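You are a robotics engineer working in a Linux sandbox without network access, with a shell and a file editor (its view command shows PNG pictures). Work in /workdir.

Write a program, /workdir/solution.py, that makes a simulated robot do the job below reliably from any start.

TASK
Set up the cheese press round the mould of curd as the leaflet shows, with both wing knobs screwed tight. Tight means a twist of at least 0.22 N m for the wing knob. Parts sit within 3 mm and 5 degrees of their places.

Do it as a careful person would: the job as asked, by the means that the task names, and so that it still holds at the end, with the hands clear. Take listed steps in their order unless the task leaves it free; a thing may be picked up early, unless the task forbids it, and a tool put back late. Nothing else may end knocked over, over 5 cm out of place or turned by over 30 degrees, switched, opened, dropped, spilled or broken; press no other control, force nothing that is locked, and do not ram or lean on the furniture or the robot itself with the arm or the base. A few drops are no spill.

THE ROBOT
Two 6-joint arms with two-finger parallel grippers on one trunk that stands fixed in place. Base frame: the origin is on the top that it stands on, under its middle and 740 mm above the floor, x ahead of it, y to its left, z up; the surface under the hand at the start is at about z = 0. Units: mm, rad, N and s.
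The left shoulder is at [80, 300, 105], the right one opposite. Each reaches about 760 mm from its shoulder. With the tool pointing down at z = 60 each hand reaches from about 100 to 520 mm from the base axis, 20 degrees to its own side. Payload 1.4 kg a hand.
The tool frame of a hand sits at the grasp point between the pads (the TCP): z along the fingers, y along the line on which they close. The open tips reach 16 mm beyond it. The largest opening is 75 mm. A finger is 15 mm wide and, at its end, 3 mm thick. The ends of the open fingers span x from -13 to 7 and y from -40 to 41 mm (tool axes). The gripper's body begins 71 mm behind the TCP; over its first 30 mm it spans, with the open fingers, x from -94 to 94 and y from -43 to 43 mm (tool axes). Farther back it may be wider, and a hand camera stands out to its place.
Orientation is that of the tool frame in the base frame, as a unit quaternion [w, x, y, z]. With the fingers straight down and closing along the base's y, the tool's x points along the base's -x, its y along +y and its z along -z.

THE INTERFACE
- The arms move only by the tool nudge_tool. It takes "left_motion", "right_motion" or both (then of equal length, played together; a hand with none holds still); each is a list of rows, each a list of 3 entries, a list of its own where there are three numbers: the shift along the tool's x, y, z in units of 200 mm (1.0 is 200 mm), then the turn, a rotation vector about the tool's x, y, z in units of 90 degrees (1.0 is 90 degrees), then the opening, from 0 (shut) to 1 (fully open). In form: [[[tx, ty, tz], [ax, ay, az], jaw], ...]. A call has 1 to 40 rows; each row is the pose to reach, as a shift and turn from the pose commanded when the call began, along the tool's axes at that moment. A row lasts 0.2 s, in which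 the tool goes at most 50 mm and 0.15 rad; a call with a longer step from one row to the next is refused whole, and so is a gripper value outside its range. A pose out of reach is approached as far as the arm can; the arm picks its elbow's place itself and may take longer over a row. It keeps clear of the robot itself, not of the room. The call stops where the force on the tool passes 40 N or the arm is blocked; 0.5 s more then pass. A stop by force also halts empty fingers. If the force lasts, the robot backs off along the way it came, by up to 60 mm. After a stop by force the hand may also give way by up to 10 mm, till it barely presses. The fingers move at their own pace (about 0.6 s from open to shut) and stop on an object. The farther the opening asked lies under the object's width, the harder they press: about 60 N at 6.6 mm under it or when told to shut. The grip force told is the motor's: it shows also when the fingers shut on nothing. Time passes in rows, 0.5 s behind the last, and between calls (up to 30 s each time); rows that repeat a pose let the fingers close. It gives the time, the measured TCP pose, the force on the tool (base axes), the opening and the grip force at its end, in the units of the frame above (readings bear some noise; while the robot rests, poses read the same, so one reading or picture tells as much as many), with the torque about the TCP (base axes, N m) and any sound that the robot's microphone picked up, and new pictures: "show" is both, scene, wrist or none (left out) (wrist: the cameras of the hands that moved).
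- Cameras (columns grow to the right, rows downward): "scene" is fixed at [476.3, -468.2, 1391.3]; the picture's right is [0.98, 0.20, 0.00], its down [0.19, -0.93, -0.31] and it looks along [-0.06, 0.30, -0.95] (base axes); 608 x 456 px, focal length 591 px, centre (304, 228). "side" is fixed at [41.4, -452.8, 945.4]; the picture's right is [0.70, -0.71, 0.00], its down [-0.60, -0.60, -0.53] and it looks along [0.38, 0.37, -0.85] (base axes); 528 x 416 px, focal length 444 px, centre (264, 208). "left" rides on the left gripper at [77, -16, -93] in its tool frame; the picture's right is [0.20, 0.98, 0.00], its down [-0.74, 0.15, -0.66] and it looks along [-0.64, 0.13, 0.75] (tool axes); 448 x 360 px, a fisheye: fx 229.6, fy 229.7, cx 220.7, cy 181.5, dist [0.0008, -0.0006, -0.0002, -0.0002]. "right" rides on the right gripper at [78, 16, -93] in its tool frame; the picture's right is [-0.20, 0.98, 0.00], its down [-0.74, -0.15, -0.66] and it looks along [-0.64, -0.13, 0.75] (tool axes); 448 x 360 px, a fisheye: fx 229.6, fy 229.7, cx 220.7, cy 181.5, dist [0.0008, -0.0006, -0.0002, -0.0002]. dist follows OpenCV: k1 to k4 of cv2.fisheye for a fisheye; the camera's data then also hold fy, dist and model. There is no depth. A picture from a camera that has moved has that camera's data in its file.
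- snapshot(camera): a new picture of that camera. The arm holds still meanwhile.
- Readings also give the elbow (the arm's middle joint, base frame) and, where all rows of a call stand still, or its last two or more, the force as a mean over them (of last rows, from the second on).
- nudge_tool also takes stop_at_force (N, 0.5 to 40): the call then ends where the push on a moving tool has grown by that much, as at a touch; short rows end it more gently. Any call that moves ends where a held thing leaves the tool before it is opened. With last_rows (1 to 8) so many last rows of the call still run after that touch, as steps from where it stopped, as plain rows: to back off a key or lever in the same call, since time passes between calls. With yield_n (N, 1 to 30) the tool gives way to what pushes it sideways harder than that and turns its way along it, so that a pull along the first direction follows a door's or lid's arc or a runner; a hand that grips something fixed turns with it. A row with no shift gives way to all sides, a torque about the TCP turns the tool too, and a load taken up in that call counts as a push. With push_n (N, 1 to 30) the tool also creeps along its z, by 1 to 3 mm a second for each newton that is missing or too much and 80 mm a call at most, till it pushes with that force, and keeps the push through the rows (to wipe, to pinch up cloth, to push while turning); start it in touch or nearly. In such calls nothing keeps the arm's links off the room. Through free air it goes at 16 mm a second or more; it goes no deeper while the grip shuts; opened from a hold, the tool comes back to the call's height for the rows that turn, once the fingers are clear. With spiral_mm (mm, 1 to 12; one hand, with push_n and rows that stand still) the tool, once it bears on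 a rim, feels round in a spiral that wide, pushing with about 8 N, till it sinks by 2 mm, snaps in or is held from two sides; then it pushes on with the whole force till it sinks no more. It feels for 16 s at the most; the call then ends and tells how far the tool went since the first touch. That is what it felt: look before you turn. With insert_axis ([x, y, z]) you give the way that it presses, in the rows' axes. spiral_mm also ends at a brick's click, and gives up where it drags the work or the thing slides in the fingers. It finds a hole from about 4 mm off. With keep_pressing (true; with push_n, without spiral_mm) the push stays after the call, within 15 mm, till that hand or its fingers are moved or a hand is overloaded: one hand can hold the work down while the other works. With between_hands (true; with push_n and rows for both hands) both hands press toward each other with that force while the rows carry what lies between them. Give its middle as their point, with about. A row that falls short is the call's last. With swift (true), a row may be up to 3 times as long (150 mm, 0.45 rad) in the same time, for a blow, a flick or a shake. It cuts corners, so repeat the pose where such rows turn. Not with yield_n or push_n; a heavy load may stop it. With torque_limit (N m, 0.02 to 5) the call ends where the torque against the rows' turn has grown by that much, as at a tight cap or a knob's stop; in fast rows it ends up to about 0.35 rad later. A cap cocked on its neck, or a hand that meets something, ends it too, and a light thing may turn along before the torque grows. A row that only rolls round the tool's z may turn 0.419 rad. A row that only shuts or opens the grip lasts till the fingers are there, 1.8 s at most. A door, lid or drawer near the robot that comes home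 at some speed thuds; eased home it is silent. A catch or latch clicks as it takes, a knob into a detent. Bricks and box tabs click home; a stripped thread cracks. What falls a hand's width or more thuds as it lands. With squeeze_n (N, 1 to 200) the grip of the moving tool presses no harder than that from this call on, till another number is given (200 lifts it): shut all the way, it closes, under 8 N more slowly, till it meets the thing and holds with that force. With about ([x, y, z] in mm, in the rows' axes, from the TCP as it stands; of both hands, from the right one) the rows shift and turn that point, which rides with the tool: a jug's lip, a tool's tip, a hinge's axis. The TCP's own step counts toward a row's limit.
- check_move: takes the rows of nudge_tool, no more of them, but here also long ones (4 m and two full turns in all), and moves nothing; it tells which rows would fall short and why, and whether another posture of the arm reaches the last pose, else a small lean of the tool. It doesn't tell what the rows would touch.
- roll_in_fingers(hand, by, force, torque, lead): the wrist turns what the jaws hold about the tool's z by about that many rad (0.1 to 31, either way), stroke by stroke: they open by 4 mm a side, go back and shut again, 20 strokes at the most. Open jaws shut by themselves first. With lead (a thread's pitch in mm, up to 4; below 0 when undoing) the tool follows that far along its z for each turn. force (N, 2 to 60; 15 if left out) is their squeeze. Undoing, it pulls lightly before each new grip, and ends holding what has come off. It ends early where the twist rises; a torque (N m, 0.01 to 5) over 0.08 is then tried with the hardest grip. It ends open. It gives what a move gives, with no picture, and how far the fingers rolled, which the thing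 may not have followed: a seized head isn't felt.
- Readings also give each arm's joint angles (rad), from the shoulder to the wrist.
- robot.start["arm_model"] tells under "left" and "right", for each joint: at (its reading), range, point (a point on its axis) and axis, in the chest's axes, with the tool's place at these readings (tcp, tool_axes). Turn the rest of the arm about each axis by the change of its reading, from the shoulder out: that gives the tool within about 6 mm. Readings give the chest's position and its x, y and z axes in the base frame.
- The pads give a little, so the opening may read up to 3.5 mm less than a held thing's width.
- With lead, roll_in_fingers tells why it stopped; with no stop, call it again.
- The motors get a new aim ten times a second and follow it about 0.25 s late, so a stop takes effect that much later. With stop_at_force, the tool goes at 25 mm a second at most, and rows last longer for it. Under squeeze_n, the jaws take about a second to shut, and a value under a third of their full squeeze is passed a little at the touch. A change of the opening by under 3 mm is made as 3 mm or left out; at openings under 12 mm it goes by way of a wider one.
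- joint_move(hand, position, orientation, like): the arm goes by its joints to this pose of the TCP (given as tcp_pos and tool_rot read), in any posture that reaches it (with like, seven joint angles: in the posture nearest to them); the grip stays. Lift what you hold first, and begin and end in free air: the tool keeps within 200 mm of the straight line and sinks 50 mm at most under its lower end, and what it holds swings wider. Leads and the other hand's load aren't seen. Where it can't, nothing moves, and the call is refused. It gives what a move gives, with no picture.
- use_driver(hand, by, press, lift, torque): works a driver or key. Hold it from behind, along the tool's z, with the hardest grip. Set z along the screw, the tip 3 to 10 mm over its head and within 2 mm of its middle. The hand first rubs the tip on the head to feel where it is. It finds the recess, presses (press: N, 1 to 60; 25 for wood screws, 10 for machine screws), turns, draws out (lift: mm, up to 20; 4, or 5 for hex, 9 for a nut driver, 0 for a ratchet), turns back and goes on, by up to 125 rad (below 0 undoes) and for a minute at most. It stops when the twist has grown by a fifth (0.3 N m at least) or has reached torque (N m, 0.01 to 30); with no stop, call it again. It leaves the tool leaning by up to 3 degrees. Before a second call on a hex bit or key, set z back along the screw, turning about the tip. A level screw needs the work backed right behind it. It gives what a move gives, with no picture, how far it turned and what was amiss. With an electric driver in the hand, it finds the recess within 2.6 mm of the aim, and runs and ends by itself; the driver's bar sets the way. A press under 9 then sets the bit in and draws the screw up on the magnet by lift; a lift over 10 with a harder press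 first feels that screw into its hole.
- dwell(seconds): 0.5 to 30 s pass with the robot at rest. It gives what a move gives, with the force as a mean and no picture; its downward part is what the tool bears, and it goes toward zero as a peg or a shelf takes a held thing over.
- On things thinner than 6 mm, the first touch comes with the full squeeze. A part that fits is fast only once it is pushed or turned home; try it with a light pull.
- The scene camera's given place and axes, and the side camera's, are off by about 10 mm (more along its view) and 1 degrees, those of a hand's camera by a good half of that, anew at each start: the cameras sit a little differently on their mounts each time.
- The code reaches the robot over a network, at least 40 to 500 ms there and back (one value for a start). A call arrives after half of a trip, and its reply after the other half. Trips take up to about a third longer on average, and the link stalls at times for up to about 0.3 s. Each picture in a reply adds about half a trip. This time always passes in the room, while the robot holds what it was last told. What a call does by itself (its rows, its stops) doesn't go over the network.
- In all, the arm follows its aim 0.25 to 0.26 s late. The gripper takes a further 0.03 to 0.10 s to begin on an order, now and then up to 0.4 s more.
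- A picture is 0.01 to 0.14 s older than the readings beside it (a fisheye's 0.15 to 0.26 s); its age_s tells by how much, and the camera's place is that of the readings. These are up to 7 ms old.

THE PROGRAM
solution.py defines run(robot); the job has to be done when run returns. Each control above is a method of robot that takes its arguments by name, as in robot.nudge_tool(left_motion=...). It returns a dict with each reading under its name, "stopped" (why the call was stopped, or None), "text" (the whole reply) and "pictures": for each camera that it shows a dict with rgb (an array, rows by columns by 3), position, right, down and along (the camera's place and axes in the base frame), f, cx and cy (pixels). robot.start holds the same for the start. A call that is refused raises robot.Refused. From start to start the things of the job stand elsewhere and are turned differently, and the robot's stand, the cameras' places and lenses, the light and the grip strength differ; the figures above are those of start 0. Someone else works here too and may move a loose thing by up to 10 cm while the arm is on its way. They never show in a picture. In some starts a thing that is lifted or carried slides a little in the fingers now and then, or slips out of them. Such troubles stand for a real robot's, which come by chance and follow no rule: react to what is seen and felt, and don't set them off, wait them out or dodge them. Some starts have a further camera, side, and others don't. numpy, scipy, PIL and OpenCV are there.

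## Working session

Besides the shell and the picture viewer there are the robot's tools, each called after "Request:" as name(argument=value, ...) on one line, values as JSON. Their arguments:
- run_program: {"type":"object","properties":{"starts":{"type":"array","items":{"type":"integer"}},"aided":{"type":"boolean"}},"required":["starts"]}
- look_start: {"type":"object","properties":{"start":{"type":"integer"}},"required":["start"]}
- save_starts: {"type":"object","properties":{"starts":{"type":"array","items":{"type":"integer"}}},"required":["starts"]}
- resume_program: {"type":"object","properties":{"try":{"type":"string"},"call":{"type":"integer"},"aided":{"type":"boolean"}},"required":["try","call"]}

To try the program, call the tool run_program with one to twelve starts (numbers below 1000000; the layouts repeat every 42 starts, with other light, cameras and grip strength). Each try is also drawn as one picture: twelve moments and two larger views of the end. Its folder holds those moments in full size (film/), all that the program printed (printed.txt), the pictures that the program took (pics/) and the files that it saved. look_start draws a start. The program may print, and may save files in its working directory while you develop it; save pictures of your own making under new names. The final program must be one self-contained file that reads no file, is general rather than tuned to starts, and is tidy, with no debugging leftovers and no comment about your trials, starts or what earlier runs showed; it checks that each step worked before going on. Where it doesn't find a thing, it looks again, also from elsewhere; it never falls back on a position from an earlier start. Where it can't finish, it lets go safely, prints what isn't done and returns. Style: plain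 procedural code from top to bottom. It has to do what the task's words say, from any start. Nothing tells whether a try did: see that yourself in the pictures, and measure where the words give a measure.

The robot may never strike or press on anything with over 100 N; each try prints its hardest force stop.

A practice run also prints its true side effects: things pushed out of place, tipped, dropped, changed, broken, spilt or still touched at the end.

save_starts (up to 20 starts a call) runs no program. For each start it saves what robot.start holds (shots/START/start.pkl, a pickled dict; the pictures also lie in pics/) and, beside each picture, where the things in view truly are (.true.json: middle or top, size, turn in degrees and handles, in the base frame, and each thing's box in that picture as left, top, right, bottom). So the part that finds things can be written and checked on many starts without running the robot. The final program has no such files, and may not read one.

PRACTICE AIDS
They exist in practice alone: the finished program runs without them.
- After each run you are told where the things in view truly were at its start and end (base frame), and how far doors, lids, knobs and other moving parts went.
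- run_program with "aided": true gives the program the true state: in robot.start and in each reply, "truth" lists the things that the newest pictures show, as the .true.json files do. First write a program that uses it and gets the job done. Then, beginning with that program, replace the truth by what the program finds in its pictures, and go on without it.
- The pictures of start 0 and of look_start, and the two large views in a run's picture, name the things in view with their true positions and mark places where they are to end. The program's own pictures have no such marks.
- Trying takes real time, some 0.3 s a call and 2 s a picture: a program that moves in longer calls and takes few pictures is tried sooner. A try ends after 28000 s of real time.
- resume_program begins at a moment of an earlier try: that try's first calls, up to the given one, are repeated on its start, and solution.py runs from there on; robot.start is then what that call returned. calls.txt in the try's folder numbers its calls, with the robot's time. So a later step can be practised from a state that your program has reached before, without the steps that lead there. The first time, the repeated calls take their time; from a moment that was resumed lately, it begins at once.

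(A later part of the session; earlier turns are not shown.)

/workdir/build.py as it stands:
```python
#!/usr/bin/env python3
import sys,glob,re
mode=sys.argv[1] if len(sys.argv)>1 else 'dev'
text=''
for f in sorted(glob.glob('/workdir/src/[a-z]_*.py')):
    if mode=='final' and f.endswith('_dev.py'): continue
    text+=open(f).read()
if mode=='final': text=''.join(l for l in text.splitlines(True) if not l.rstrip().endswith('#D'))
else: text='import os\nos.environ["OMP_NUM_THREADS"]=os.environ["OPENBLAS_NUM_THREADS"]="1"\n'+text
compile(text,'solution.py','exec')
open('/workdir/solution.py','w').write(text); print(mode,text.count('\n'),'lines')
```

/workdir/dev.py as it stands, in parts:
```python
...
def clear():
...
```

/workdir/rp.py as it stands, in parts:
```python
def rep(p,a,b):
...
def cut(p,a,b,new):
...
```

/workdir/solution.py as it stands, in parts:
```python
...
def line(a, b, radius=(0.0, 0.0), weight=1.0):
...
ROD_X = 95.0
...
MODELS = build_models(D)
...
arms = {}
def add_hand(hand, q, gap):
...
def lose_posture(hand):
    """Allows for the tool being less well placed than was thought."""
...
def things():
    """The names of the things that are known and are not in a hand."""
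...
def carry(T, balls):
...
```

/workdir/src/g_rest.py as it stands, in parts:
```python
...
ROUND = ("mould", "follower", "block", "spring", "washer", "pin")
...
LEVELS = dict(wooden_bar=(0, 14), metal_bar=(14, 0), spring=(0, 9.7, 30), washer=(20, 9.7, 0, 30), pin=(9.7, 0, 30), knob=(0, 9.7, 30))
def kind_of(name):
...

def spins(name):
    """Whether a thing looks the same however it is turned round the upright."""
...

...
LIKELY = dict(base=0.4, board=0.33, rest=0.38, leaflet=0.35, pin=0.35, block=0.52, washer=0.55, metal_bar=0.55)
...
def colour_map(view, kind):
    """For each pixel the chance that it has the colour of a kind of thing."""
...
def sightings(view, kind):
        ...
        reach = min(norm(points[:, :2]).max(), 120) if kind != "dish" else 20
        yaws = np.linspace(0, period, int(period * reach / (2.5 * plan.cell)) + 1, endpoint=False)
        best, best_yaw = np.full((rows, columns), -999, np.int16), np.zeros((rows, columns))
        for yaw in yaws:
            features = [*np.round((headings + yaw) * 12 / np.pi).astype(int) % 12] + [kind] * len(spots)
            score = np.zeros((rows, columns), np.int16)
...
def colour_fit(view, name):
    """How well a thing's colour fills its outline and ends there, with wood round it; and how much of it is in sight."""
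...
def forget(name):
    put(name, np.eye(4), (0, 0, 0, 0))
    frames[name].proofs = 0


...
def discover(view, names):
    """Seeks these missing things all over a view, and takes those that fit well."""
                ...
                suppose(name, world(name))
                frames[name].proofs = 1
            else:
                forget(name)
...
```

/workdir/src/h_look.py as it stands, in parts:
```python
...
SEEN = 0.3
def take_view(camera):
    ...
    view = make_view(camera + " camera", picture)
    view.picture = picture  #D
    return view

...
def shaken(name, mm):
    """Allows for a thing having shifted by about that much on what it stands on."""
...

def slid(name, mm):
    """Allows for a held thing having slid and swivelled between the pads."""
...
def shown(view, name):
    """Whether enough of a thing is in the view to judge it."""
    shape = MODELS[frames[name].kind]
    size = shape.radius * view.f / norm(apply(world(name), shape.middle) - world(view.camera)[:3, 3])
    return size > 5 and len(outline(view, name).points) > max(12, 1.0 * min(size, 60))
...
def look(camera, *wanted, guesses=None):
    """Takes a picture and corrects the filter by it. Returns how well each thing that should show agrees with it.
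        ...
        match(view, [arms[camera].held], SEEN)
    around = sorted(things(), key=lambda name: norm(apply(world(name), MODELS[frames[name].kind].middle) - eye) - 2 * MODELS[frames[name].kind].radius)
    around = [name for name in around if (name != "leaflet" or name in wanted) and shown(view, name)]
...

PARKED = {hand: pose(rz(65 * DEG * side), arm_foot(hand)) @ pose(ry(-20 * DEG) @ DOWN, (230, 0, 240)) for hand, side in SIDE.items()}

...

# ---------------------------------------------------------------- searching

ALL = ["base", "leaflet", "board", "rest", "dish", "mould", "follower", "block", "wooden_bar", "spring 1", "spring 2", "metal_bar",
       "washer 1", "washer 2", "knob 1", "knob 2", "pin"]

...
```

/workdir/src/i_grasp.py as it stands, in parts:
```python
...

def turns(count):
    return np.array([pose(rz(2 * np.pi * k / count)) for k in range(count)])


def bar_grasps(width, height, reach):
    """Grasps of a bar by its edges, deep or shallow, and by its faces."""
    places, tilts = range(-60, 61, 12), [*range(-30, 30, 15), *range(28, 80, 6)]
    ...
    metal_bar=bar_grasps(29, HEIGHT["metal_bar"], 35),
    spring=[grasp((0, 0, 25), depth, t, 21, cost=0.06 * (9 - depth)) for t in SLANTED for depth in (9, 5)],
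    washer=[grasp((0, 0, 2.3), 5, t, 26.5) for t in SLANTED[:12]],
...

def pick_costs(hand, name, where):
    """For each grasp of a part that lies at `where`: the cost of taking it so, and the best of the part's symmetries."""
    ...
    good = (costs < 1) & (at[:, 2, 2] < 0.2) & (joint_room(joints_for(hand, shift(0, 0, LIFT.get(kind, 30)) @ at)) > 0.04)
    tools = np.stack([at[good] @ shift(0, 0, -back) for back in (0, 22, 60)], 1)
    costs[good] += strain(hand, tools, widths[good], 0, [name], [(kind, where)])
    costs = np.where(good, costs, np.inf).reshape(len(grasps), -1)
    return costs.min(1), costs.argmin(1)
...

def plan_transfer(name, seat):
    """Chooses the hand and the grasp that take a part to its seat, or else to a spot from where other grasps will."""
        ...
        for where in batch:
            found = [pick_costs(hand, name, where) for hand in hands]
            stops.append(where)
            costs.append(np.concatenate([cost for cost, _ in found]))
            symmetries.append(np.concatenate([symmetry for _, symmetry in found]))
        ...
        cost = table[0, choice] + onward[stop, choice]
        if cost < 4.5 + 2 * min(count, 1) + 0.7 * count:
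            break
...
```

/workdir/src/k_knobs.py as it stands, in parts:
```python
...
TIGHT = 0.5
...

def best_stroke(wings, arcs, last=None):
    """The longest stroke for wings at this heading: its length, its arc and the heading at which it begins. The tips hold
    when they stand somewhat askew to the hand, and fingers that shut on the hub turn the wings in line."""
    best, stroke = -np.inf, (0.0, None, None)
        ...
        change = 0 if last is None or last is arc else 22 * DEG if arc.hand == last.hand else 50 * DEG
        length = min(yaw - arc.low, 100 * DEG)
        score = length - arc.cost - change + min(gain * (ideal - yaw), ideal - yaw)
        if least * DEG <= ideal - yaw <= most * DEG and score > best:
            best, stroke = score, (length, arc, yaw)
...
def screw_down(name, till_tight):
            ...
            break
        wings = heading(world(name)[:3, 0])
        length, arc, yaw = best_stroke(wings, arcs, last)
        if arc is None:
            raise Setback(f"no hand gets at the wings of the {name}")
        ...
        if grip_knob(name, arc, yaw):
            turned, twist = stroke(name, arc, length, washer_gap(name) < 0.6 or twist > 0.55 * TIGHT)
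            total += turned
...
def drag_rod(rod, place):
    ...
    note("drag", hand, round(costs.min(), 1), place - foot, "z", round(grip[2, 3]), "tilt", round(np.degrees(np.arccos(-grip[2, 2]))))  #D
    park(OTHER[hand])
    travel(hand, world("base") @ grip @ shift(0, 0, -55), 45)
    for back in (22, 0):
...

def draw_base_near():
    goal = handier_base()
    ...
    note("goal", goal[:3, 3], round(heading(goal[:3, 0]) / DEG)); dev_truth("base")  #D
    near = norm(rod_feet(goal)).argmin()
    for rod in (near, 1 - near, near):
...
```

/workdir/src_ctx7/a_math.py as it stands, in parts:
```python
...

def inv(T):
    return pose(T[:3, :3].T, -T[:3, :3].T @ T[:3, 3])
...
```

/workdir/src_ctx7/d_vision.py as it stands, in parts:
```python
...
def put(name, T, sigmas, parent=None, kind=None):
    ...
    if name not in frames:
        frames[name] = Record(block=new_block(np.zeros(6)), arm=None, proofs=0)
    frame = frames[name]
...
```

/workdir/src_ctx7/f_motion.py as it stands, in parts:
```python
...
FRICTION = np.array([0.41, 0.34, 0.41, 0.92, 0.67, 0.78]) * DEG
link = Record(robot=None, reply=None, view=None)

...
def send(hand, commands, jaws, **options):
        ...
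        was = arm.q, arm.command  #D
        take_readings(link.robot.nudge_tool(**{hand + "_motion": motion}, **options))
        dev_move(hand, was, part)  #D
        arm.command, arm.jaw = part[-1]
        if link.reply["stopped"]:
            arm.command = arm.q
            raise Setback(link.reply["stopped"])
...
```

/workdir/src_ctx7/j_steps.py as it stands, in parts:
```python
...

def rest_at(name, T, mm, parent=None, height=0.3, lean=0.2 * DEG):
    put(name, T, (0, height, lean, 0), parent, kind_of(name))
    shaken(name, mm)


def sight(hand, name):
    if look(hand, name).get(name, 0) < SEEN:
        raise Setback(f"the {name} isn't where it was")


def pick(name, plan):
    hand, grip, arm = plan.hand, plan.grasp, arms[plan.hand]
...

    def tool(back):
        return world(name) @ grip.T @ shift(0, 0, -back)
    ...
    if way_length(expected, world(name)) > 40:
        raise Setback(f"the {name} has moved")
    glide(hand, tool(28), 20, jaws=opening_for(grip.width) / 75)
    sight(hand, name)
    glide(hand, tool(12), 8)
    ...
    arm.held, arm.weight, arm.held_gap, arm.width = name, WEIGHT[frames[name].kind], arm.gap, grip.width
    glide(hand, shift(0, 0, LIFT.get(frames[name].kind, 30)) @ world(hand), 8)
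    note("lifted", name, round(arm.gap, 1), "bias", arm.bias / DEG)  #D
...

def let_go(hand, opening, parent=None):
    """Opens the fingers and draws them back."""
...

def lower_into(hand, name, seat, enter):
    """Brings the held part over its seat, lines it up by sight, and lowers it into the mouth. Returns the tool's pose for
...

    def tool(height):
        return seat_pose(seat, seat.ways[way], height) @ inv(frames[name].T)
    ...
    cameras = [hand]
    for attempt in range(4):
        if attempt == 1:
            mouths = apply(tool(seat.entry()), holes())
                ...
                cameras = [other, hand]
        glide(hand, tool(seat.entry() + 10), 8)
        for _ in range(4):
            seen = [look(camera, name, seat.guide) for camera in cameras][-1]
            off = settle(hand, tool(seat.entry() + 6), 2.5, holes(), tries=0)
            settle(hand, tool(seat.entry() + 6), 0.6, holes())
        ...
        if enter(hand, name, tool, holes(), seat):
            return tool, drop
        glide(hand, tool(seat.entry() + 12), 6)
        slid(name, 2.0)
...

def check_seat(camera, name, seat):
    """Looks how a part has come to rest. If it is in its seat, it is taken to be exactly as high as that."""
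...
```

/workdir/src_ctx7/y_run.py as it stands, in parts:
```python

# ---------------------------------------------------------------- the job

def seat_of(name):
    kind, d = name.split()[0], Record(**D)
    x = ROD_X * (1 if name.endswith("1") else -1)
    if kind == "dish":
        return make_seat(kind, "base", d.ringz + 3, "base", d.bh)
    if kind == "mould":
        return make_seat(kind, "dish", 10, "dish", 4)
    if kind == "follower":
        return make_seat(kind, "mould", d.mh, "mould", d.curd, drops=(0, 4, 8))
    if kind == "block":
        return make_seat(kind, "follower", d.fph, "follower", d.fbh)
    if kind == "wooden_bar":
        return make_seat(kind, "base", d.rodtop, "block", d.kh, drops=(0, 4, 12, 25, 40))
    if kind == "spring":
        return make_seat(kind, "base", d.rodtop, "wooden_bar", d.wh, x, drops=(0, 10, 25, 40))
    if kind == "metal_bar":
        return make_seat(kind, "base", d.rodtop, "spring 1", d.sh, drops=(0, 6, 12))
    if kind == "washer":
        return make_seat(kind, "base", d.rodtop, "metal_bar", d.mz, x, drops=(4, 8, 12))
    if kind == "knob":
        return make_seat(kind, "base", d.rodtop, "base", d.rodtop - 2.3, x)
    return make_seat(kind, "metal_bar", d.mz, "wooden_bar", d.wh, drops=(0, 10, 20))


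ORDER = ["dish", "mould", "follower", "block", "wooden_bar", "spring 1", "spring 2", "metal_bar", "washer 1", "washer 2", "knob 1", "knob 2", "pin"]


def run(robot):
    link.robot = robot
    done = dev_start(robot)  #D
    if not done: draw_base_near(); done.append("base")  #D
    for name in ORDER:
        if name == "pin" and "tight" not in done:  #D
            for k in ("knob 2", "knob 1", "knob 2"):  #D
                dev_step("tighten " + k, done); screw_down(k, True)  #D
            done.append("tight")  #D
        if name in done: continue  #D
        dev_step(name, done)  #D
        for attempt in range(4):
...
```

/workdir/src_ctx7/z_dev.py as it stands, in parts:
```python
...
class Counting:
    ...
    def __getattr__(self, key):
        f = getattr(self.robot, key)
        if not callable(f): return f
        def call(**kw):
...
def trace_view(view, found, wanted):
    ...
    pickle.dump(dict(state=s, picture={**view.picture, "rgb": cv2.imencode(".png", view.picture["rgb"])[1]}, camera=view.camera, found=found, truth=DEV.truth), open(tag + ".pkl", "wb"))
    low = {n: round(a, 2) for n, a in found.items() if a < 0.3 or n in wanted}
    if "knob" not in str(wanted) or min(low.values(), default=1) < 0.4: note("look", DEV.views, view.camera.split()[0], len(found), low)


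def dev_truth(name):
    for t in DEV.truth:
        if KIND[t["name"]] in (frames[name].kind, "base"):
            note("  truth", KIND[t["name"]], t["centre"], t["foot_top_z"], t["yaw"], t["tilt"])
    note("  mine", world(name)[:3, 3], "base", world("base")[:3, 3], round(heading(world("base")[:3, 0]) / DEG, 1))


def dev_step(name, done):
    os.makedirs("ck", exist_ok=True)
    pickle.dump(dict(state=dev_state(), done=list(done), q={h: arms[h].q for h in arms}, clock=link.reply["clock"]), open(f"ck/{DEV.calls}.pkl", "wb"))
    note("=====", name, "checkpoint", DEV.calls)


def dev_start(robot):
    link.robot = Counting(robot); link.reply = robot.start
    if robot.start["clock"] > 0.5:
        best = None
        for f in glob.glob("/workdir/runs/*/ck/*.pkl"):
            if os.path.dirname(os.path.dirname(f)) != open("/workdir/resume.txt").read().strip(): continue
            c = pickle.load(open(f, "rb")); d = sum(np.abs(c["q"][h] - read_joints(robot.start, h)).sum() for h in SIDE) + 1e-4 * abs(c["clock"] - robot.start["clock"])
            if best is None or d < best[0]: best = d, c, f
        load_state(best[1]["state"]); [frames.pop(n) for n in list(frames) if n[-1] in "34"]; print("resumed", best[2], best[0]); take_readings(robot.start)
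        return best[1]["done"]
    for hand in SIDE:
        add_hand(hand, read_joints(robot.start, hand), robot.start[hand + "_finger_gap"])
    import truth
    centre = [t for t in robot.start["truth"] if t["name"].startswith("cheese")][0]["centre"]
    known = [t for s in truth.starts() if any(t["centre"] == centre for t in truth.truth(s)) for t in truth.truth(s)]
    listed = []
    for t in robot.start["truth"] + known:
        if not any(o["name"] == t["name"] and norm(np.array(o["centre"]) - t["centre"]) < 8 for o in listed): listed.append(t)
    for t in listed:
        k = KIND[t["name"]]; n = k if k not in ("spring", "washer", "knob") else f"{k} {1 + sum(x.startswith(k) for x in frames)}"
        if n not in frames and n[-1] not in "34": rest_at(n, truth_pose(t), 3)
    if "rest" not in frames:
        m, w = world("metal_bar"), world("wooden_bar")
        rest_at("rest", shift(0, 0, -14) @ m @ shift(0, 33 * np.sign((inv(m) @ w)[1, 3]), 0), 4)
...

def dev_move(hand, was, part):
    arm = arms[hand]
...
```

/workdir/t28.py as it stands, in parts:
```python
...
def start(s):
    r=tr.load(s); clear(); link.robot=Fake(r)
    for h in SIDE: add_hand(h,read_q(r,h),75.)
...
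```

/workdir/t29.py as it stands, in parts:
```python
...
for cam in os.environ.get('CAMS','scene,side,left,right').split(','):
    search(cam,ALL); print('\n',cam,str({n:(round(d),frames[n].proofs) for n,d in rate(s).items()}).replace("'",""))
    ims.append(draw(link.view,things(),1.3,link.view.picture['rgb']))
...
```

View /workdir/v/a.png

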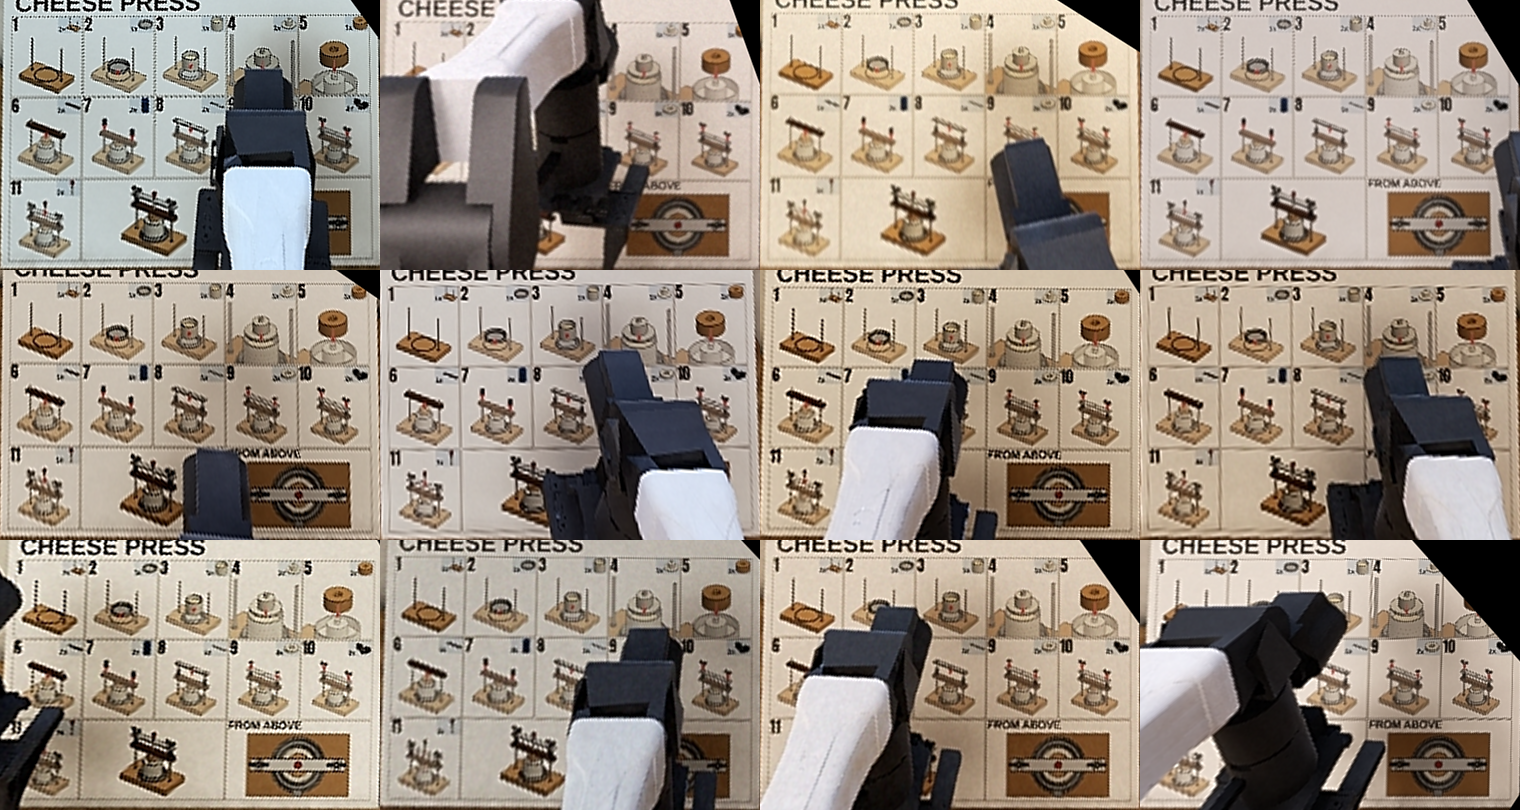

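```bash
cd /workdir && python3 - <<'E'
from rp import *
# ---- witnesses instead of proofs
rep('src/d_vision.py','arm=None, proofs=0)','arm=None, witnesses=set())')
rep('src/g_rest.py','    frames[name].proofs = 0\n','    frames[name].witnesses.clear()\n')
rep('src/g_rest.py','                frames[name].proofs = 1\n','                frames[name].witnesses.add(view.witness)\n')
rep('src/g_rest.py','''endpoint=False)
        best, best_yaw''','''endpoint=False)
        if kind == "leaflet":
            yaws = yaws[np.abs(wrap(yaws + np.pi / 2)) < 35 * DEG]
        best, best_yaw''')
rep('src/g_rest.py','''def spins(name):''','''def middle_of(name):
    return apply(world(name), MODELS[kind_of(name)].middle)


def spins(name):''')
rep('src/f_motion.py','link = Record(robot=None, reply=None, view=None)','link = Record(robot=None, reply=None, view=None, cameras=[])')
rep('src/f_motion.py','''        take_readings(link.robot.nudge_tool(**{hand + "_motion": motion}, **options))
''','''        try:
            take_readings(link.robot.nudge_tool(**{hand + "_motion": motion}, **options))
        except link.robot.Refused as why:
            raise Setback(f"the robot refuses a move: {why}") from why
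''')
rep('src/h_look.py','''    view.picture = picture  #D
''','''    view.witness = (camera, link.reply["clock"]) if camera in SIDE else camera
    view.picture = picture  #D
''')
rep('src/h_look.py','''key=lambda name: norm(apply(world(name), MODELS[frames[name].kind].middle) - eye) - 2''','''key=lambda name: norm(middle_of(name) - eye) - 2''')
rep('src/h_look.py','''norm(apply(world(name), shape.middle) - world(view.camera)[:3, 3])''','''norm(middle_of(name) - world(view.camera)[:3, 3])''')
s=open('src/h_look.py').read()
a=s.index('\n\n\n# ---------------------------------------------------------------- searching')
s=s[:a].rstrip('\n')+'''


def go_to_see(points, distance, steepness, across=None):
    """Takes the handier hand to where its camera sees the points and returns it, or None if neither gets there."""
    for hand in sorted(SIDE, key=lambda hand: norm(np.mean(points, 0) - arm_foot(hand))):
        park(OTHER[hand])
        if go_and_see(hand, points, distance, steepness, across):
            return hand
    return None


# ---------------------------------------------------------------- searching

STANDS = {"rest": "metal_bar", "board": "washer 1"}
PATROL = np.array([(x, y, 0.0) for x in (380, 200, 560) for y in (0, 250, -250, 480, -480)])


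def search(camera, names):
    """Checks these things against a new picture, forgets those that it belies, and seeks those that are missing."""
    seen = look(camera, *names)
    for name in set(names) & set(seen):
        colour, in_sight = colour_fit(link.view, name)
        ray, witnesses = apply(inv(world(link.view.camera)), middle_of(name)), frames[name].witnesses
        fair = in_sight > 0.7 and (camera not in SIDE or (norm(ray) < 400 and angle_between(ray, UP) < 40 * DEG))
        if in_sight > 0.4 and seen[name] * colour > 0.9 * LIKELY.get(kind_of(name), 0.45):
            witnesses.add(link.view.witness)
        elif fair and seen[name] * colour < (0.28 if len(witnesses) < 2 else 0.12):
            note("  forgot", name, round(seen[name], 2), round(colour, 2), round(in_sight, 2))  #D
            forget(name)
    discover(link.view, [name for name in names if name not in things()])
    note("search", camera, "unsure", [n for n in names if len(frames[n].witnesses) == 1], "missing", [n for n in names if n not in things()]); trace_view(link.view, {}, ())  #D


def find(names):
    """Seeks things with every camera, then from close by, till each has been seen from two places."""
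    for camera in link.cameras + list(SIDE):
        search(camera, names)
    for hand in SIDE:
        park(hand)
    for camera in link.cameras:
        search(camera, names)
    visited = []
    for _ in range(len(names) + len(PATROL) + 3):
        known = things()
        places = [middle_of(name) for name in names if name in known and len(frames[name].witnesses) < 2 and name != "leaflet"]
        places += [middle_of(part) for stand, part in STANDS.items() if stand in names and stand not in known and part in known]
        if set(names) - set(known) - set(STANDS):
            places += list(PATROL)
        places = [place for place in places if all(norm(place - other) > 50 for other in visited)]
        if not places:
            break
        visited.append(places[0])
        hand = go_to_see(places[:1], 250, 1.2)
        if hand:
            search(hand, names)


def find_press():
    """Looks from above whether the press still stands where it did, and follows it if it doesn't."""
    for camera in link.cameras:
        shaken("base", 3)
        if look(camera, "base").get("base", 1) < SEEN:
            loosen("base", 40, 0, 0, 8 * DEG)
            match(link.view, [name for name in things() if "base" in chain(name)], SEEN)


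def spout_scores(view):
    """How well a view shows the dish's spout, for each of a round of turns of the dish."""
    edges = np.vstack([edge for piece in SPOUT for edge in piece[1]])
    edges, T = edges[edges[:, 1] < -62], inv(world(view.camera)) @ world("dish") @ turns(360)
    pixels = project(view, carry(T, edges))
    normals = (project(view, carry(T, edges[:, :3] + edges[:, 3:6])) - pixels)[..., ::-1] * [1, -1]
    spots = project(view, carry(T, np.array([(x, y, 17.2) for x in (-7, -2, 2, 7) for y in (-68, -71, -74)])))
    colour = cv2.remap(colour_map(view, "dish"), spots.astype(np.float32), None, cv2.INTER_LINEAR).mean(1)
    return map_values(view, pixels, normals).mean(1) + 0.3 * (colour - np.maximum(np.roll(colour, 18), np.roll(colour, -18)))


def see_spout():
    """Looks down on the dish from close by, to learn which way its spout points."""
    for steepness in (1.4, 1.1, 1.5):
        hand = go_to_see(apply(world("dish"), turns(8)[:, :3, 0] * 70 + 20 * UP), 260 - 50 * steepness, steepness)
        if hand:
            shaken("dish", 1)
            sight(hand, "dish")
            scores = spout_scores(link.view)
            note("spout", scores.argmax(), round(scores.max(), 2), round(np.roll(scores, -scores.argmax())[25:-25].max(), 2))  #D
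            if scores.max() > 0.3:
                frames["dish"].T = frames["dish"].T @ turns(360)[scores.argmax()]
                rest_at("dish", world("dish"), 1.5, frames["dish"].parent, 1.0, 1 * DEG)
                match(link.view, ["dish"])
                return
    raise Setback("the dish's spout isn't seen")
'''
open('src/h_look.py','w').write(s)
rep('src/h_look.py','''def slid(name, mm):''','''def rest_at(name, T, mm, parent=None, height=0.3, lean=0.2 * DEG):
    """Takes a thing to stand at the pose T, give or take so many mm."""
    put(name, T, (0, height, lean, 0), parent, kind_of(name))
    shaken(name, mm)


def slid(name, mm):''')
rep('src/h_look.py','''PARKED = {''','''def sight(hand, name):
    if look(hand, name).get(name, 0) < SEEN:
        raise Setback(f"the {name} isn't where it was")


PARKED = {''')
rep('src/i_grasp.py','''def turns(count):
    return np.array([pose(rz(2 * np.pi * k / count)) for k in range(count)])


''','')
rep('src/a_math.py','''def inv(T):''','''def turns(count):
    """So many even turns round the z axis."""
    return np.array([pose(rz(2 * np.pi * k / count)) for k in range(count)])


def inv(T):''')
# ---- grasps
rep('src/i_grasp.py','for t in SLANTED for depth in (9, 5)],','for t in SLANTED for depth in (9, 5)] + [grasp((0, 0, 19), 8, 17, 38, 0, 90, 0.5)],')
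rep('src/i_grasp.py','def pick_costs(hand, name, where):','def pick_costs(hand, name, where, bold=False):')
rep('src/i_grasp.py','''    tools = np.stack([at[good] @ shift(0, 0, -back) for back in (0, 22, 60)], 1)
    costs[good] += strain(hand, tools, widths[good], 0, [name], [(kind, where)])
''','''    if kind == "spring":
        good &= np.tile((where @ symmetry)[:, 2, 2] > -0.5, len(grasps))
    tools = np.stack([at[good] @ shift(0, 0, -back) for back in (0, 22, 60)], 1)
    costs[good] += strain(hand, tools, widths[good], 0, [name], [(kind, where)], bold)
''')
rep('src/i_grasp.py','''def plan_transfer(name, seat):''','''def plan_grasp(name):
    """Chooses the hand and the grasp that take a part where it is."""
    kind, plans = kind_of(name), []
    for hand in SIDE:
        costs, symmetries = pick_costs(hand, name, world(name), True)
        k = (costs + [g.cost for g in GRASPS[kind]]).argmin()
        plans.append(Record(hand=hand, grasp=GRASPS[kind][k], symmetry=SYMMETRY[kind][symmetries[k]], cost=costs[k]))
    return min(plans, key=lambda plan: plan.cost)


def plan_transfer(name, seat):''')
rep('src/i_grasp.py','found = [pick_costs(hand, name, where) for hand in hands]','''found = [pick_costs(hand, name, where) for hand in hands]
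            if count == 0 and min(cost.min() for cost, _ in found) > 12:
                found = [pick_costs(hand, name, where, True) for hand in hands]''')
rep('src/i_grasp.py','''        if cost < 4.5 + 2 * min(count, 1) + 0.7 * count:''','''        if cost < 4.5 + 2 * min(count, 1) + 0.7 * count or np.isinf(table[0].min()):''')

# ---- steps
f='src/j_steps.py'
cut(f,'def rest_at(','    def tool(back):','''def level_off(name, eye):
    """Takes a part that is seen to lie nearly flat on the top or on its stand to lie exactly so."""
    T, kind = world(name), kind_of(name)
    if angle_between(T[:3, 2], UP) < 2.5 * DEG:
        T[:3, :3] = turn_onto(T[:3, 2], UP) @ T[:3, :3]
    elif kind.endswith("bar"):
        return
    misses = np.array(LEVELS.get(kind, (0,))) - apply(T, MODELS[kind].corners)[:, 2].min()
    miss, ray = misses[np.abs(misses).argmin()], middle_of(name) - eye
    if abs(miss) < 3.5:
        rest_at(name, shift(*ray * miss / min(ray[2], -0.5 * norm(ray))) @ T, 1.5)


def grip_part(name, plan):
    """Brings the open fingers round a part, guided by the hand's camera, and shuts them on it."""
    hand, grip, arm = plan.hand, plan.grasp, arms[plan.hand]
    if not np.isfinite(plan.cost):
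        raise Setback(f"there is no way to take the {name}")
    park(OTHER[hand])
    lean = 2 * DEG if name.endswith("bar") or frames[name].parent else 0.2 * DEG
    rest_at(name, world(name) @ plan.symmetry, 3, frames[name].parent, 2.5 if kind_of(name) in LEVELS else 0.3, lean)
    expected = world(name)

''')
rep(f,'''        raise Setback(f"the {name} has moved")
''','''        raise Setback(f"the {name} has moved")
    level_off(name, world(hand + " camera")[:3, 3])
''')
cut(f,'    glide(hand, shift(0, 0, LIFT.get(','def let_go(','''

def holds(hand):
    arm = arms[hand]
    return arm.gap > max(0.95 * arm.held_gap - 2.5, 0.5)


def check_hold(hand):
    if not holds(hand):
        raise Setback(f"the {arms[hand].held} has slipped out")


def lift(hand, height):
    glide(hand, shift(0, 0, height) @ world(hand), 8)
    check_hold(hand)


''')
rep(f,'''def let_go(hand, opening, parent=None):''','''def let_go(hand, opening, parent=None):''')
cut(f,'def lower_into(','    def tool(height):','''def second_eye(hand, mouths, poses):
    """Brings the other hand's camera to see the mouths of a seat from the side. Returns the cameras to go by."""
    targets = [mouth + [x, y, 6] for mouth in mouths for x, y in ((-16, 0), (16, 0), (0, -16), (0, 16))]
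    across = mouths.mean(0) - world(hand + " camera")[:3, 3]
    return [OTHER[hand], hand] if go_and_see(OTHER[hand], targets, 200, 0.5, across, poses) else [hand]


def lower_into(hand, name, seat, enter):
    """Brings the held part over its seat, lines it up by sight, and lowers it into the mouth. Returns the tool's pose for
    each height of the part, the height over the seat at which the part is to be let go, and the cameras that watch it."""
    arm, kind = arms[hand], frames[name].kind
    slid(name, 1.0)
    look(hand, name)
    cost, way, drop = (v[0] for v in place_costs(hand, name, seat, inv(frames[name].T)[None], [arm.width], True))
    note("place", name, "cost", round(cost, 2), "drop", drop)  #D
    if not np.isfinite(cost):
        raise Setback(f"the {name} can't be put in as it is held")

''')
cut(f,'    for attempt in range(4):\n        if attempt == 1','        glide(hand, tool(seat.entry() + 10), 8)','''    for attempt in range(6 if kind == "knob" else 4):
        if attempt == (0 if kind in ("knob", "pin") else 1):
            cameras = second_eye(hand, apply(tool(seat.entry()), holes()), [tool(seat.entry()), tool(seat.height() + drop)])
''')
rep(f,'''            seen = [look(camera, name, seat.guide) for camera in cameras][-1]
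''','''            seen = [look(camera, name, seat.guide).get(seat.guide, SEEN) for camera in cameras]
            if max(seen) < 0.6 * SEEN:
                raise Setback("the press isn't where it was")
''')
rep(f,'            return tool, drop\n','            return tool, drop, cameras\n')
s=open(f).read()
s=s[:s.index('def check_seat(')]+'''def true_up(hand, name, seat, tool, height, cameras):
    """Where its seat leaves a part some play, brings it by sight to the press's middle, upright and rightly turned."""
    marks = np.array(dict(dish=[(-60, 0, 0), (60, 0, 0)], pin=[(0, 0, 0), (0, 0, 76)]).get(name, [(0, 0, 0)]), float)
    for _ in range(4 if len(marks) > 1 else 1):
        slid(name, 0.7)
        for camera in cameras:
            look(camera, name, seat.guide)
        inward = (apply(world("base"), height * UP) - seat_pose(seat, np.eye(4))[:3, 3])[:2] * (name != "pin")
        goal = shift(*inward * min(1, 1.5 / (norm(inward) + 1e-6)), 0) @ tool(height)
        note("true up", (apply(world(name), marks) - apply(goal @ frames[name].T, marks)).round(1).tolist())  #D
        if settle(hand, goal, 0.8, apply(frames[name].T, marks), tries=0) < 0.8:
            break
        settle(hand, goal, 0.5, apply(frames[name].T, marks))


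def see_seated(cameras, name, seat):
    """Looks how a part has come to rest, be it in its seat or caught on the way down."""
    middle, bar = world(name)[:3, 3], name.endswith("bar")
    guesses = [shift(*middle + up * UP) @ pose(rot(world(name)[:3, 1] * lean * DEG)) @ shift(*-middle)
               for up in np.arange(0, seat.entry() - middle[2] + 5, 4) for lean in ((0, -3, 3, -6, 6) if bar else (0,))]
    seen = [look(cameras[-1], name, guesses=np.array(guesses or [np.eye(4)]))[name]]
    seen += [look(camera, name).get(name, 0) for camera in cameras[:-1]]
    note("placed", name, "seen", np.array(seen), (inv(world("base")) @ world(name))[:3, 3], "high", round(world(name)[2, 3] - seat.height(), 1), "lean", round(angle_between(world(name)[:3, 2], UP) / DEG, 1))  #D
    return max(seen) >= SEEN


def set_home(hand, name, seat, tool, drop, cameras):
    """Slides the held part from the mouth of its seat on down, lets it go, and tells whether it is then seen there."""
    arm = arms[hand]
    level = slide_down(hand, name, tool, seat.height() + drop + 2)
    if seat.guide_z < ROD_TOP:
        true_up(hand, name, seat, tool, seat.height() + drop + 2, cameras)
    arm.weight *= 0.5
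    glide(hand, level(seat.height() + drop - 2 * (drop == 0)), 2, learn=False)
    note("seated", (world(hand) - tool(seat.height()))[:3, 3], link.reply[hand + "_contact_force"])  #D
    yaw = heading((world(name) @ inv(seat_pose(seat, np.eye(4))))[:3, 0])
    let_go(hand, opening_for(arm.width) - 6, "base")
    rest_at(name, seat_pose(seat, pose(rz(yaw))), 1.5, "base", 1.5, (3 if name == "pin" else 1) * DEG)
    shaken("base", 1.0)
    return see_seated(cameras, name, seat)


def on_guide(name, seat):
    """Whether a part is in the mouth of its seat, or lower down in it."""
    if frames[name].kind is None:
        return False
    off = world(name)[:3, 3] - seat_pose(seat, np.eye(4))[:3, 3]
    return norm(off[:2]) < 7 and -12 < off[2] < max(seat.entry() - seat.height() - 2, 3.5) and world(name)[2, 2] > 0.96


def misfit(name, seat):
    """How far a part is from its place, as a share of what is good enough to leave."""
    T, ideal = world(name), seat_pose(seat, np.eye(4))
    sideways = norm((middle_of(name) - ideal[:3, 3])[:2]) * (seat.guide_z < ROD_TOP)
    turn = abs(wrap(heading(T[:3, 0]) - heading(ideal[:3, 0]), np.pi)) * (name == "dish")
    note("misfit", round(sideways, 1), round(T[2, 3] - ideal[2, 3], 1), round(angle_between(T[:3, 2], UP) / DEG, 1), round(turn / DEG, 1))  #D
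    return max(sideways / 2.3, (T[2, 3] - ideal[2, 3]) / 2.8, angle_between(T[:3, 2], UP) / (3.2 * DEG), turn / (2.6 * DEG))


def see_from_side(name, seat):
    """Looks at a part in the press once more, square to the last line of sight."""
    hand = go_to_see([middle_of(name) + HEIGHT[kind_of(name)] / 2 * UP], 170, 0.6, middle_of(name) - world(link.view.camera)[:3, 3])
    shaken(name, 0.5)
    if hand and not see_seated([hand], name, seat):
        forget(name)
        raise Setback(f"the {name} isn't seen in its seat")


def adjust(name, seat):
    """Grips a part that sits badly, eases it up and sets it home again."""
    plan = plan_grasp(name)
    hand = plan.hand
    grip_part(name, plan)
    lift(hand, 3)
    turn = heading(world(name)[:3, 0]) - heading(world(seat.guide)[:3, 0])
    way = pose(rz(turn if kind_of(name) in ROUND else turn - wrap(turn, np.pi)))

    def tool(height):
        return seat_pose(seat, way, height) @ inv(frames[name].T)

    drop = min(seat.drops, key=lambda drop: strain(hand, tool(seat.height() + drop)[None, None], np.array([plan.grasp.width]), -6, [name], bold=True)[0] + 0.05 * drop)
    cameras = second_eye(hand, seat_pose(seat, way, seat.entry())[None, :3, 3], [world(hand)]) if name == "pin" else [hand]
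    return set_home(hand, name, seat, tool, drop, cameras)


def make_sure(name, seat, seen):
    """Checks that a part sits well, looking again where in doubt, and corrects it if it doesn't."""
    for attempt in range(4):
        if name == "dish":
            see_spout()
        elif not seen or misfit(name, seat) > 1 or (name == "pin" and misfit(name, seat) > 0.6):
            see_from_side(name, seat)
        if misfit(name, seat) < 1 + 0.1 * attempt:
            return rest_at(name, pose(rz(heading(world(name)[:3, 0])), (*world(name)[:2, 3], seat.height())), 0.6, "base")
        if attempt == 3 or not on_guide(name, seat):
            break
        seen = adjust(name, seat)
    raise Setback(f"the {name} doesn't sit well")


# ---------------------------------------------------------------- fetching a part, and setting it aside

def set_down(hand, name, where):
    def tool(up):
        return shift(0, 0, up) @ where @ inv(frames[name].T)

    look(hand, name)
    travel(hand, tool(30))
    check_hold(hand)
    look(hand, name)
    glide(hand, tool(6), 8)
    settle(hand, tool(5), 1.5, tries=1)
    glide(hand, tool(-1), 3, learn=False)
    let_go(hand, opening_for(arms[hand].width))
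    rest_at(name, where, 4)


def put_aside(hand):
    """Sets the held part down at the handiest free spot."""
    name = arms[hand].held
    for batch in stopovers(name):
        places = np.concatenate([where @ SYMMETRY[kind_of(name)] for where in batch])
        at = places @ inv(frames[name].T)
        costs = strain(hand, np.stack([at, at @ shift(0, 0, -22), shift(0, 0, 30) @ at], 1), np.full(len(at), arms[hand].width), 0, [name], bold=True)
        if costs.min() < 12:
            return set_down(hand, name, places[costs.argmin()])
    raise Setback(f"there is no room to set the {name} down")


def fetch(name, seat):
    """Takes a part with a grasp that suits its seat, if need be after setting it down elsewhere; returns the hand."""
    if name == "dish":
        see_spout()
    for _ in range(3):
        plan = plan_transfer(name, seat)
        note("plan", name, plan.hand, "cost", round(plan.cost, 2), "tilt", round(np.degrees(np.arccos(-plan.grasp.T[2, 2]))), plan.grasp.T[:3, 3], None if plan.spot is None else plan.spot[:3, 2:].T)  #D
        grip_part(name, plan)
        lift(plan.hand, LIFT.get(kind_of(name), 30))
        if plan.spot is None:
            return plan.hand
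        set_down(plan.hand, name, plan.spot)
    raise Setback(f"no grasp of the {name} suits its seat")
'''
open(f,'w').write(s)
# ---- knobs
f='src/k_knobs.py'
rep(f,'def best_stroke(wings, arcs, last=None):','def best_stroke(wings, arcs, last=None, careful=False):')
rep(f,'''when they stand somewhat askew to the hand, and fingers that shut on the hub turn the wings in line."""''','''when they stand somewhat askew to the hand, and fingers that shut on the hub turn the wings in line. A careful stroke
    is shorter and begins in line with the wings."""''')
rep(f,'''        length = min(yaw - arc.low, 100 * DEG)
        score = length - arc.cost - change + min(gain * (ideal - yaw), ideal - yaw)
''','''        length = min(yaw - arc.low, (60 if careful else 100) * DEG)
        score = length - arc.cost - change + min(gain * (ideal - yaw), ideal - yaw) - careful * (3 if offset else 0.7) * abs(ideal - yaw)
''')
rep(f,'''        wings = heading(world(name)[:3, 0])
        length, arc, yaw = best_stroke(wings, arcs, last)
''','''        wings, careful = heading(world(name)[:3, 0]), washer_gap(name) < 0.6 or twist > 0.55 * TIGHT
        length, arc, yaw = best_stroke(wings, arcs, last, careful)
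''')
rep(f,'stroke(name, arc, length, washer_gap(name) < 0.6 or twist > 0.55 * TIGHT)','stroke(name, arc, length, careful)')
rep(f,'''    park(OTHER[hand])
    travel(hand, world("base") @ grip''','''    park(OTHER[hand])
    travel(hand, world("base") @ grip''')
cut(f,'def draw_base_near():','    near = norm(rod_feet(goal))','''def draw_base_near(goal):
    note("goal", goal[:3, 3], round(heading(goal[:3, 0]) / DEG)); dev_truth("base")  #D
''')
open('src/y_run.py','w').write('''

# ---------------------------------------------------------------- the job

PARTS = ["dish", "mould", "follower", "block", "wooden_bar", "spring 1", "spring 2", "metal_bar", "washer 1", "washer 2", "knob 1", "knob 2", "pin"]


def seat_of(name):
    kind, x = kind_of(name), ROD_X if name.endswith("1") else -ROD_X
    if kind == "dish":
        return make_seat(kind, "base", RING_TOP, "base", PLATE_TOP)
    if kind == "mould":
        return make_seat(kind, "dish", 10, "dish", DISH_FLOOR)
    if kind == "follower":
        return make_seat(kind, "mould", HEIGHT["mould"], "mould", CURD_TOP, drops=(0, 4, 8))
    if kind == "block":
        return make_seat(kind, "follower", HEIGHT["follower"], "follower", FOLLOWER_BOSS)
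    if kind == "wooden_bar":
        return make_seat(kind, "base", ROD_TOP, "block", HEIGHT["block"], drops=(0, 4, 12, 25, 40))
    if kind == "spring":
        return make_seat(kind, "base", ROD_TOP, "wooden_bar", HEIGHT["wooden_bar"], x, drops=(0, 10, 25, 40))
    if kind == "metal_bar":
        return make_seat(kind, "base", ROD_TOP, "spring 1", HEIGHT["spring"], drops=(0, 6, 12))
    if kind == "washer":
        return make_seat(kind, "base", ROD_TOP, "metal_bar", HEIGHT["metal_bar"], x, drops=(4, 8, 12))
    if kind == "knob":
        return make_seat(kind, "base", ROD_TOP, "base", ROD_TOP - 2.3, x)
    return make_seat(kind, "metal_bar", HEIGHT["metal_bar"], "wooden_bar", HEIGHT["wooden_bar"], drops=(0, 10, 20))


def release(hand):
    """Empties a hand: a part is left in its seat if it is in, and else set aside."""
    arm, name = arms[hand], arms[hand].held
    if arm.jaw > 0.1:
        return
    set_jaws(hand, 0)
    if name and not holds(hand):
        arm.held = None
        forget(name)
    elif name and not on_guide(name, seat_of(name)):
        return put_aside(hand)
    let_go(hand, min(arm.gap + 18, 75), "base")


def recover(name):
    """After a setback: empties the hands, and looks afresh where the press and the part are."""
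    for hand, arm in arms.items():
        arm.mishaps.append(world(hand))
        lose_posture(hand)
    if "base" in things():
        find_press()
    for hand in SIDE:
        release(hand)
    if name in PARTS and on_guide(name, seat_of(name)):
        loosen(name, 1, 1, 0, 0 if spins(name) else 30 * DEG * (kind_of(name) == "knob"))
        see_from_side(name, seat_of(name))
    elif name in PARTS:
        frames[name].witnesses.clear()
        if name in things():
            shaken(name, 5)
        find([name])


def survey(_):
    find(["base", "leaflet", *STANDS, *PARTS])
    dev_survey()  #D
    if "base" not in things():
        raise Setback("the base of the press isn't found")
    link.base_goal = handier_base()


def set_base(_):
    """Draws the base within reach if need be, and takes the farther rod to be the first."""
    if link.base_goal is not None:
        draw_base_near(link.base_goal)
    if norm(rod_feet(world("base"))).argmax() == 0:
        rest_at("base", world("base") @ pose(rz(np.pi)), 2)


def fit(name):
    """Puts a part in its place; a knob is screwed down to its washer."""
    if name not in things():
        raise Setback(f"the {name} isn't found")
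    seat, seen = seat_of(name), True
    if kind_of(name) == "knob":
        if not on_guide(name, seat):
            start_thread(fetch(name, seat), name, seat)
            dev_step("turn " + name)  #D
        return screw_down(name, False)
    if not on_guide(name, seat):
        hand = fetch(name, seat)
        seen = set_home(hand, name, seat, *lower_into(hand, name, seat, feel_in))
    make_sure(name, seat, seen)


def tighten(name):
    if not on_guide(name, seat_of(name)):
        fit(name)
    screw_down(name, True)


STEPS = ([(survey, "parts"), (set_base, "base")] + [(fit, name) for name in PARTS[:-1]]
         + [(tighten, name) for name in ("knob 2", "knob 1", "knob 2")] + [(fit, "pin")])


def persist(step, name):
    """Does a step, putting things to rights after each setback, and tells whether it has worked."""
    for arm in arms.values():
        arm.mishaps.clear()
    for attempt in range(8):
        try:
            if attempt:
                recover(name)
            step(name)
            return True
        except Setback as why:
            print(f"{step.__name__} {name}: {why}")
            note("SETBACK", why)  #D
    return False


def stand_clear():
    for action, hand in itertools.product((release, park), SIDE):
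        try:
            action(hand)
        except Setback as why:
            print(why)


def run(robot):
    link.robot, link.reply = robot, robot.start
    link.cameras = [camera for camera in robot.start["pictures"] if camera not in SIDE]
    for hand in SIDE:
        add_hand(hand, read_joints(robot.start, hand), robot.start[hand + "_finger_gap"])
    for name in ["base", "leaflet", *STANDS, *PARTS]:
        forget(name)
    todo = list(STEPS)
    dev_start(robot, todo)  #D
    while todo and persist(*todo[0]):
        dev_truth(todo[0][1])  #D
        todo.pop(0)
        dev_step(todo and f"{todo[0][0].__name__} {todo[0][1]}", todo)  #D
    stand_clear()
    print("Not done: " + ", ".join(f"{step.__name__} {name}" for step, name in todo) if todo else "The press is set up.")
''')
rep('src/f_motion.py','view=None, cameras=[])','view=None, cameras=[], base_goal=None)')
# ---- dev
f='src/z_dev.py'
cut(f,'def dev_truth(name):','def dev_move(','''def dev_truth(name):
    if name not in things(): return
    for t in DEV.truth:
        if KIND[t["name"]] in (frames[name].kind, "base") and (t["centre"][2] > 35 or name == "base"):
            note("  truth", KIND[t["name"]], t["centre"], t["foot_top_z"], t["yaw"], t["tilt"])
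    note("  mine", world(name)[:3, 3], round(heading(world(name)[:3, 0]) / DEG, 1), "base", world("base")[:3, 3], round(heading(world("base")[:3, 0]) / DEG, 1))


def dev_step(name, todo=None):
    os.makedirs("ck", exist_ok=True)
    if todo is not None: DEV.left = len(todo)
    pickle.dump(dict(state=dev_state(), left=DEV.left, q={h: arms[h].q for h in arms}, clock=link.reply["clock"]), open(f"ck/{DEV.calls}.pkl", "wb"))
    note("=====", name, "checkpoint", DEV.calls, "cpu", round(time.process_time()))


def dev_start(robot, todo):
    link.robot = Counting(robot)
    if robot.start["clock"] > 0.5:
        best = None
        for f in glob.glob(open("/workdir/resume.txt").read().strip() + "/ck/*.pkl"):
            c = pickle.load(open(f, "rb")); d = sum(np.abs(c["q"][h] - read_joints(robot.start, h)).sum() for h in SIDE) + 1e-4 * abs(c["clock"] - robot.start["clock"])
            if best is None or d < best[0]: best = d, c, f
        load_state(best[1]["state"]); print("resumed", best[2], best[0]); take_readings(robot.start)
        del todo[:len(todo) - best[1]["left"]]
    DEV.left = len(todo); DEV.first = robot.start.get("truth") or []


def dev_survey():
    out = {}
    for n in things():
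        ts = [norm(np.array(t["centre"]) - middle_of(n)) for t in DEV.first + DEV.truth + DEV.older if KIND[t["name"]] == kind_of(n)]
        if ts: out[n] = round(min(ts))
    note("survey", out)


''')
rep(f,'        if not callable(f): return f','        if not callable(f) or key == "Refused": return f')
rep(f,'''    if "knob" not in str(wanted) or min''','''    if found and "knob" not in str(wanted) or min''')
rep(f,'if a < 0.3 or n in wanted}','if a < 0.3 or n in wanted[:2]}')
E
sed -i 's/frames\[n\].proofs/len(frames[n].witnesses)/g; s/link.robot=Fake(r)/link.robot=Fake(r); link.reply=r/' t28.py t29.py; sed -i '1a ALL=["base","leaflet",*STANDS,*PARTS]' t28.py
./build.py dev && python3 -m pyflakes solution.py 2>/dev/null | head; cat > t32.py <<'E'
from t20 import *
import itertools
for s in tr.starts():
    o=[]
    for cam in ('scene','side','left','right'):
        v,n=shot(s,cam)
        if 'dish' not in n or not shown(v,'dish'): continue
        sc=spout_scores(v); d=norm(middle_of('dish')-world(v.camera)[:3,3])
        if d<420: o.append(f"{cam[0]} d{d:.0f} at {wrap(sc.argmax(),360):.0f} {sc.max():.2f}/{np.roll(sc,-sc.argmax())[25:-25].max():.2f}")
    if o: print(s,*o,end=' | ')
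E
OMP_NUM_THREADS=1 python3 t32.py
```

```text
dev 2660 lines
1 l d222 at 0 0.96/0.03 | 4 l d277 at 2 0.94/0.13 | 7 l d225 at 0 0.89/0.08 | 8 l d210 at -177 0.05/0.02 | 9 l d239 at 139 0.30/0.05 | 10 l d242 at -1 0.92/0.06 | 11 l d258 at -144 0.25/0.05 | 12 l d271 at 2 0.92/0.26 | 13 l d200 at 0 0.96/0.27 | 14 l d251 at 1 0.99/0.16 | 15 l d258 at 0 0.32/0.09 | 16 l d248 at -1 0.94/0.16 | 17 l d238 at 0 0.91/0.06 | 19 l d299 at -3 0.92/0.15 | 21 l d326 at 140 0.29/0.11 | 23 l d301 at 1 0.91/0.21 | 24 l d267 at 1 0.88/0.15 | 26 l d232 at 1 1.00/0.30 | 27 l d253 at 0 0.98/0.19 | 28 l d215 at -122 0.04/0.03 | 29 l d216 at -1 0.96/0.27 | 32 l d304 at -1 0.95/0.03 | 34 l d205 at 1 0.83/0.01 | 35 l d276 at 2 0.97/0.09 | 39 l d269 at 1 0.96/0.17 | 41 l d254 at 1 0.97/0.16 | 43 l d215 at -1 0.97/0.03 | 
```

```bash
cd /workdir && sed -i 's/if scores.max() > 0.3:/if scores.max() > 0.5:/' src/h_look.py && ./build.py dev && df -h /workdir | tail -1 && du -sh runs
```

```text
dev 2660 lines
/dev/vda        252G  2.9G   79G   4% /
1.3G	runs
```

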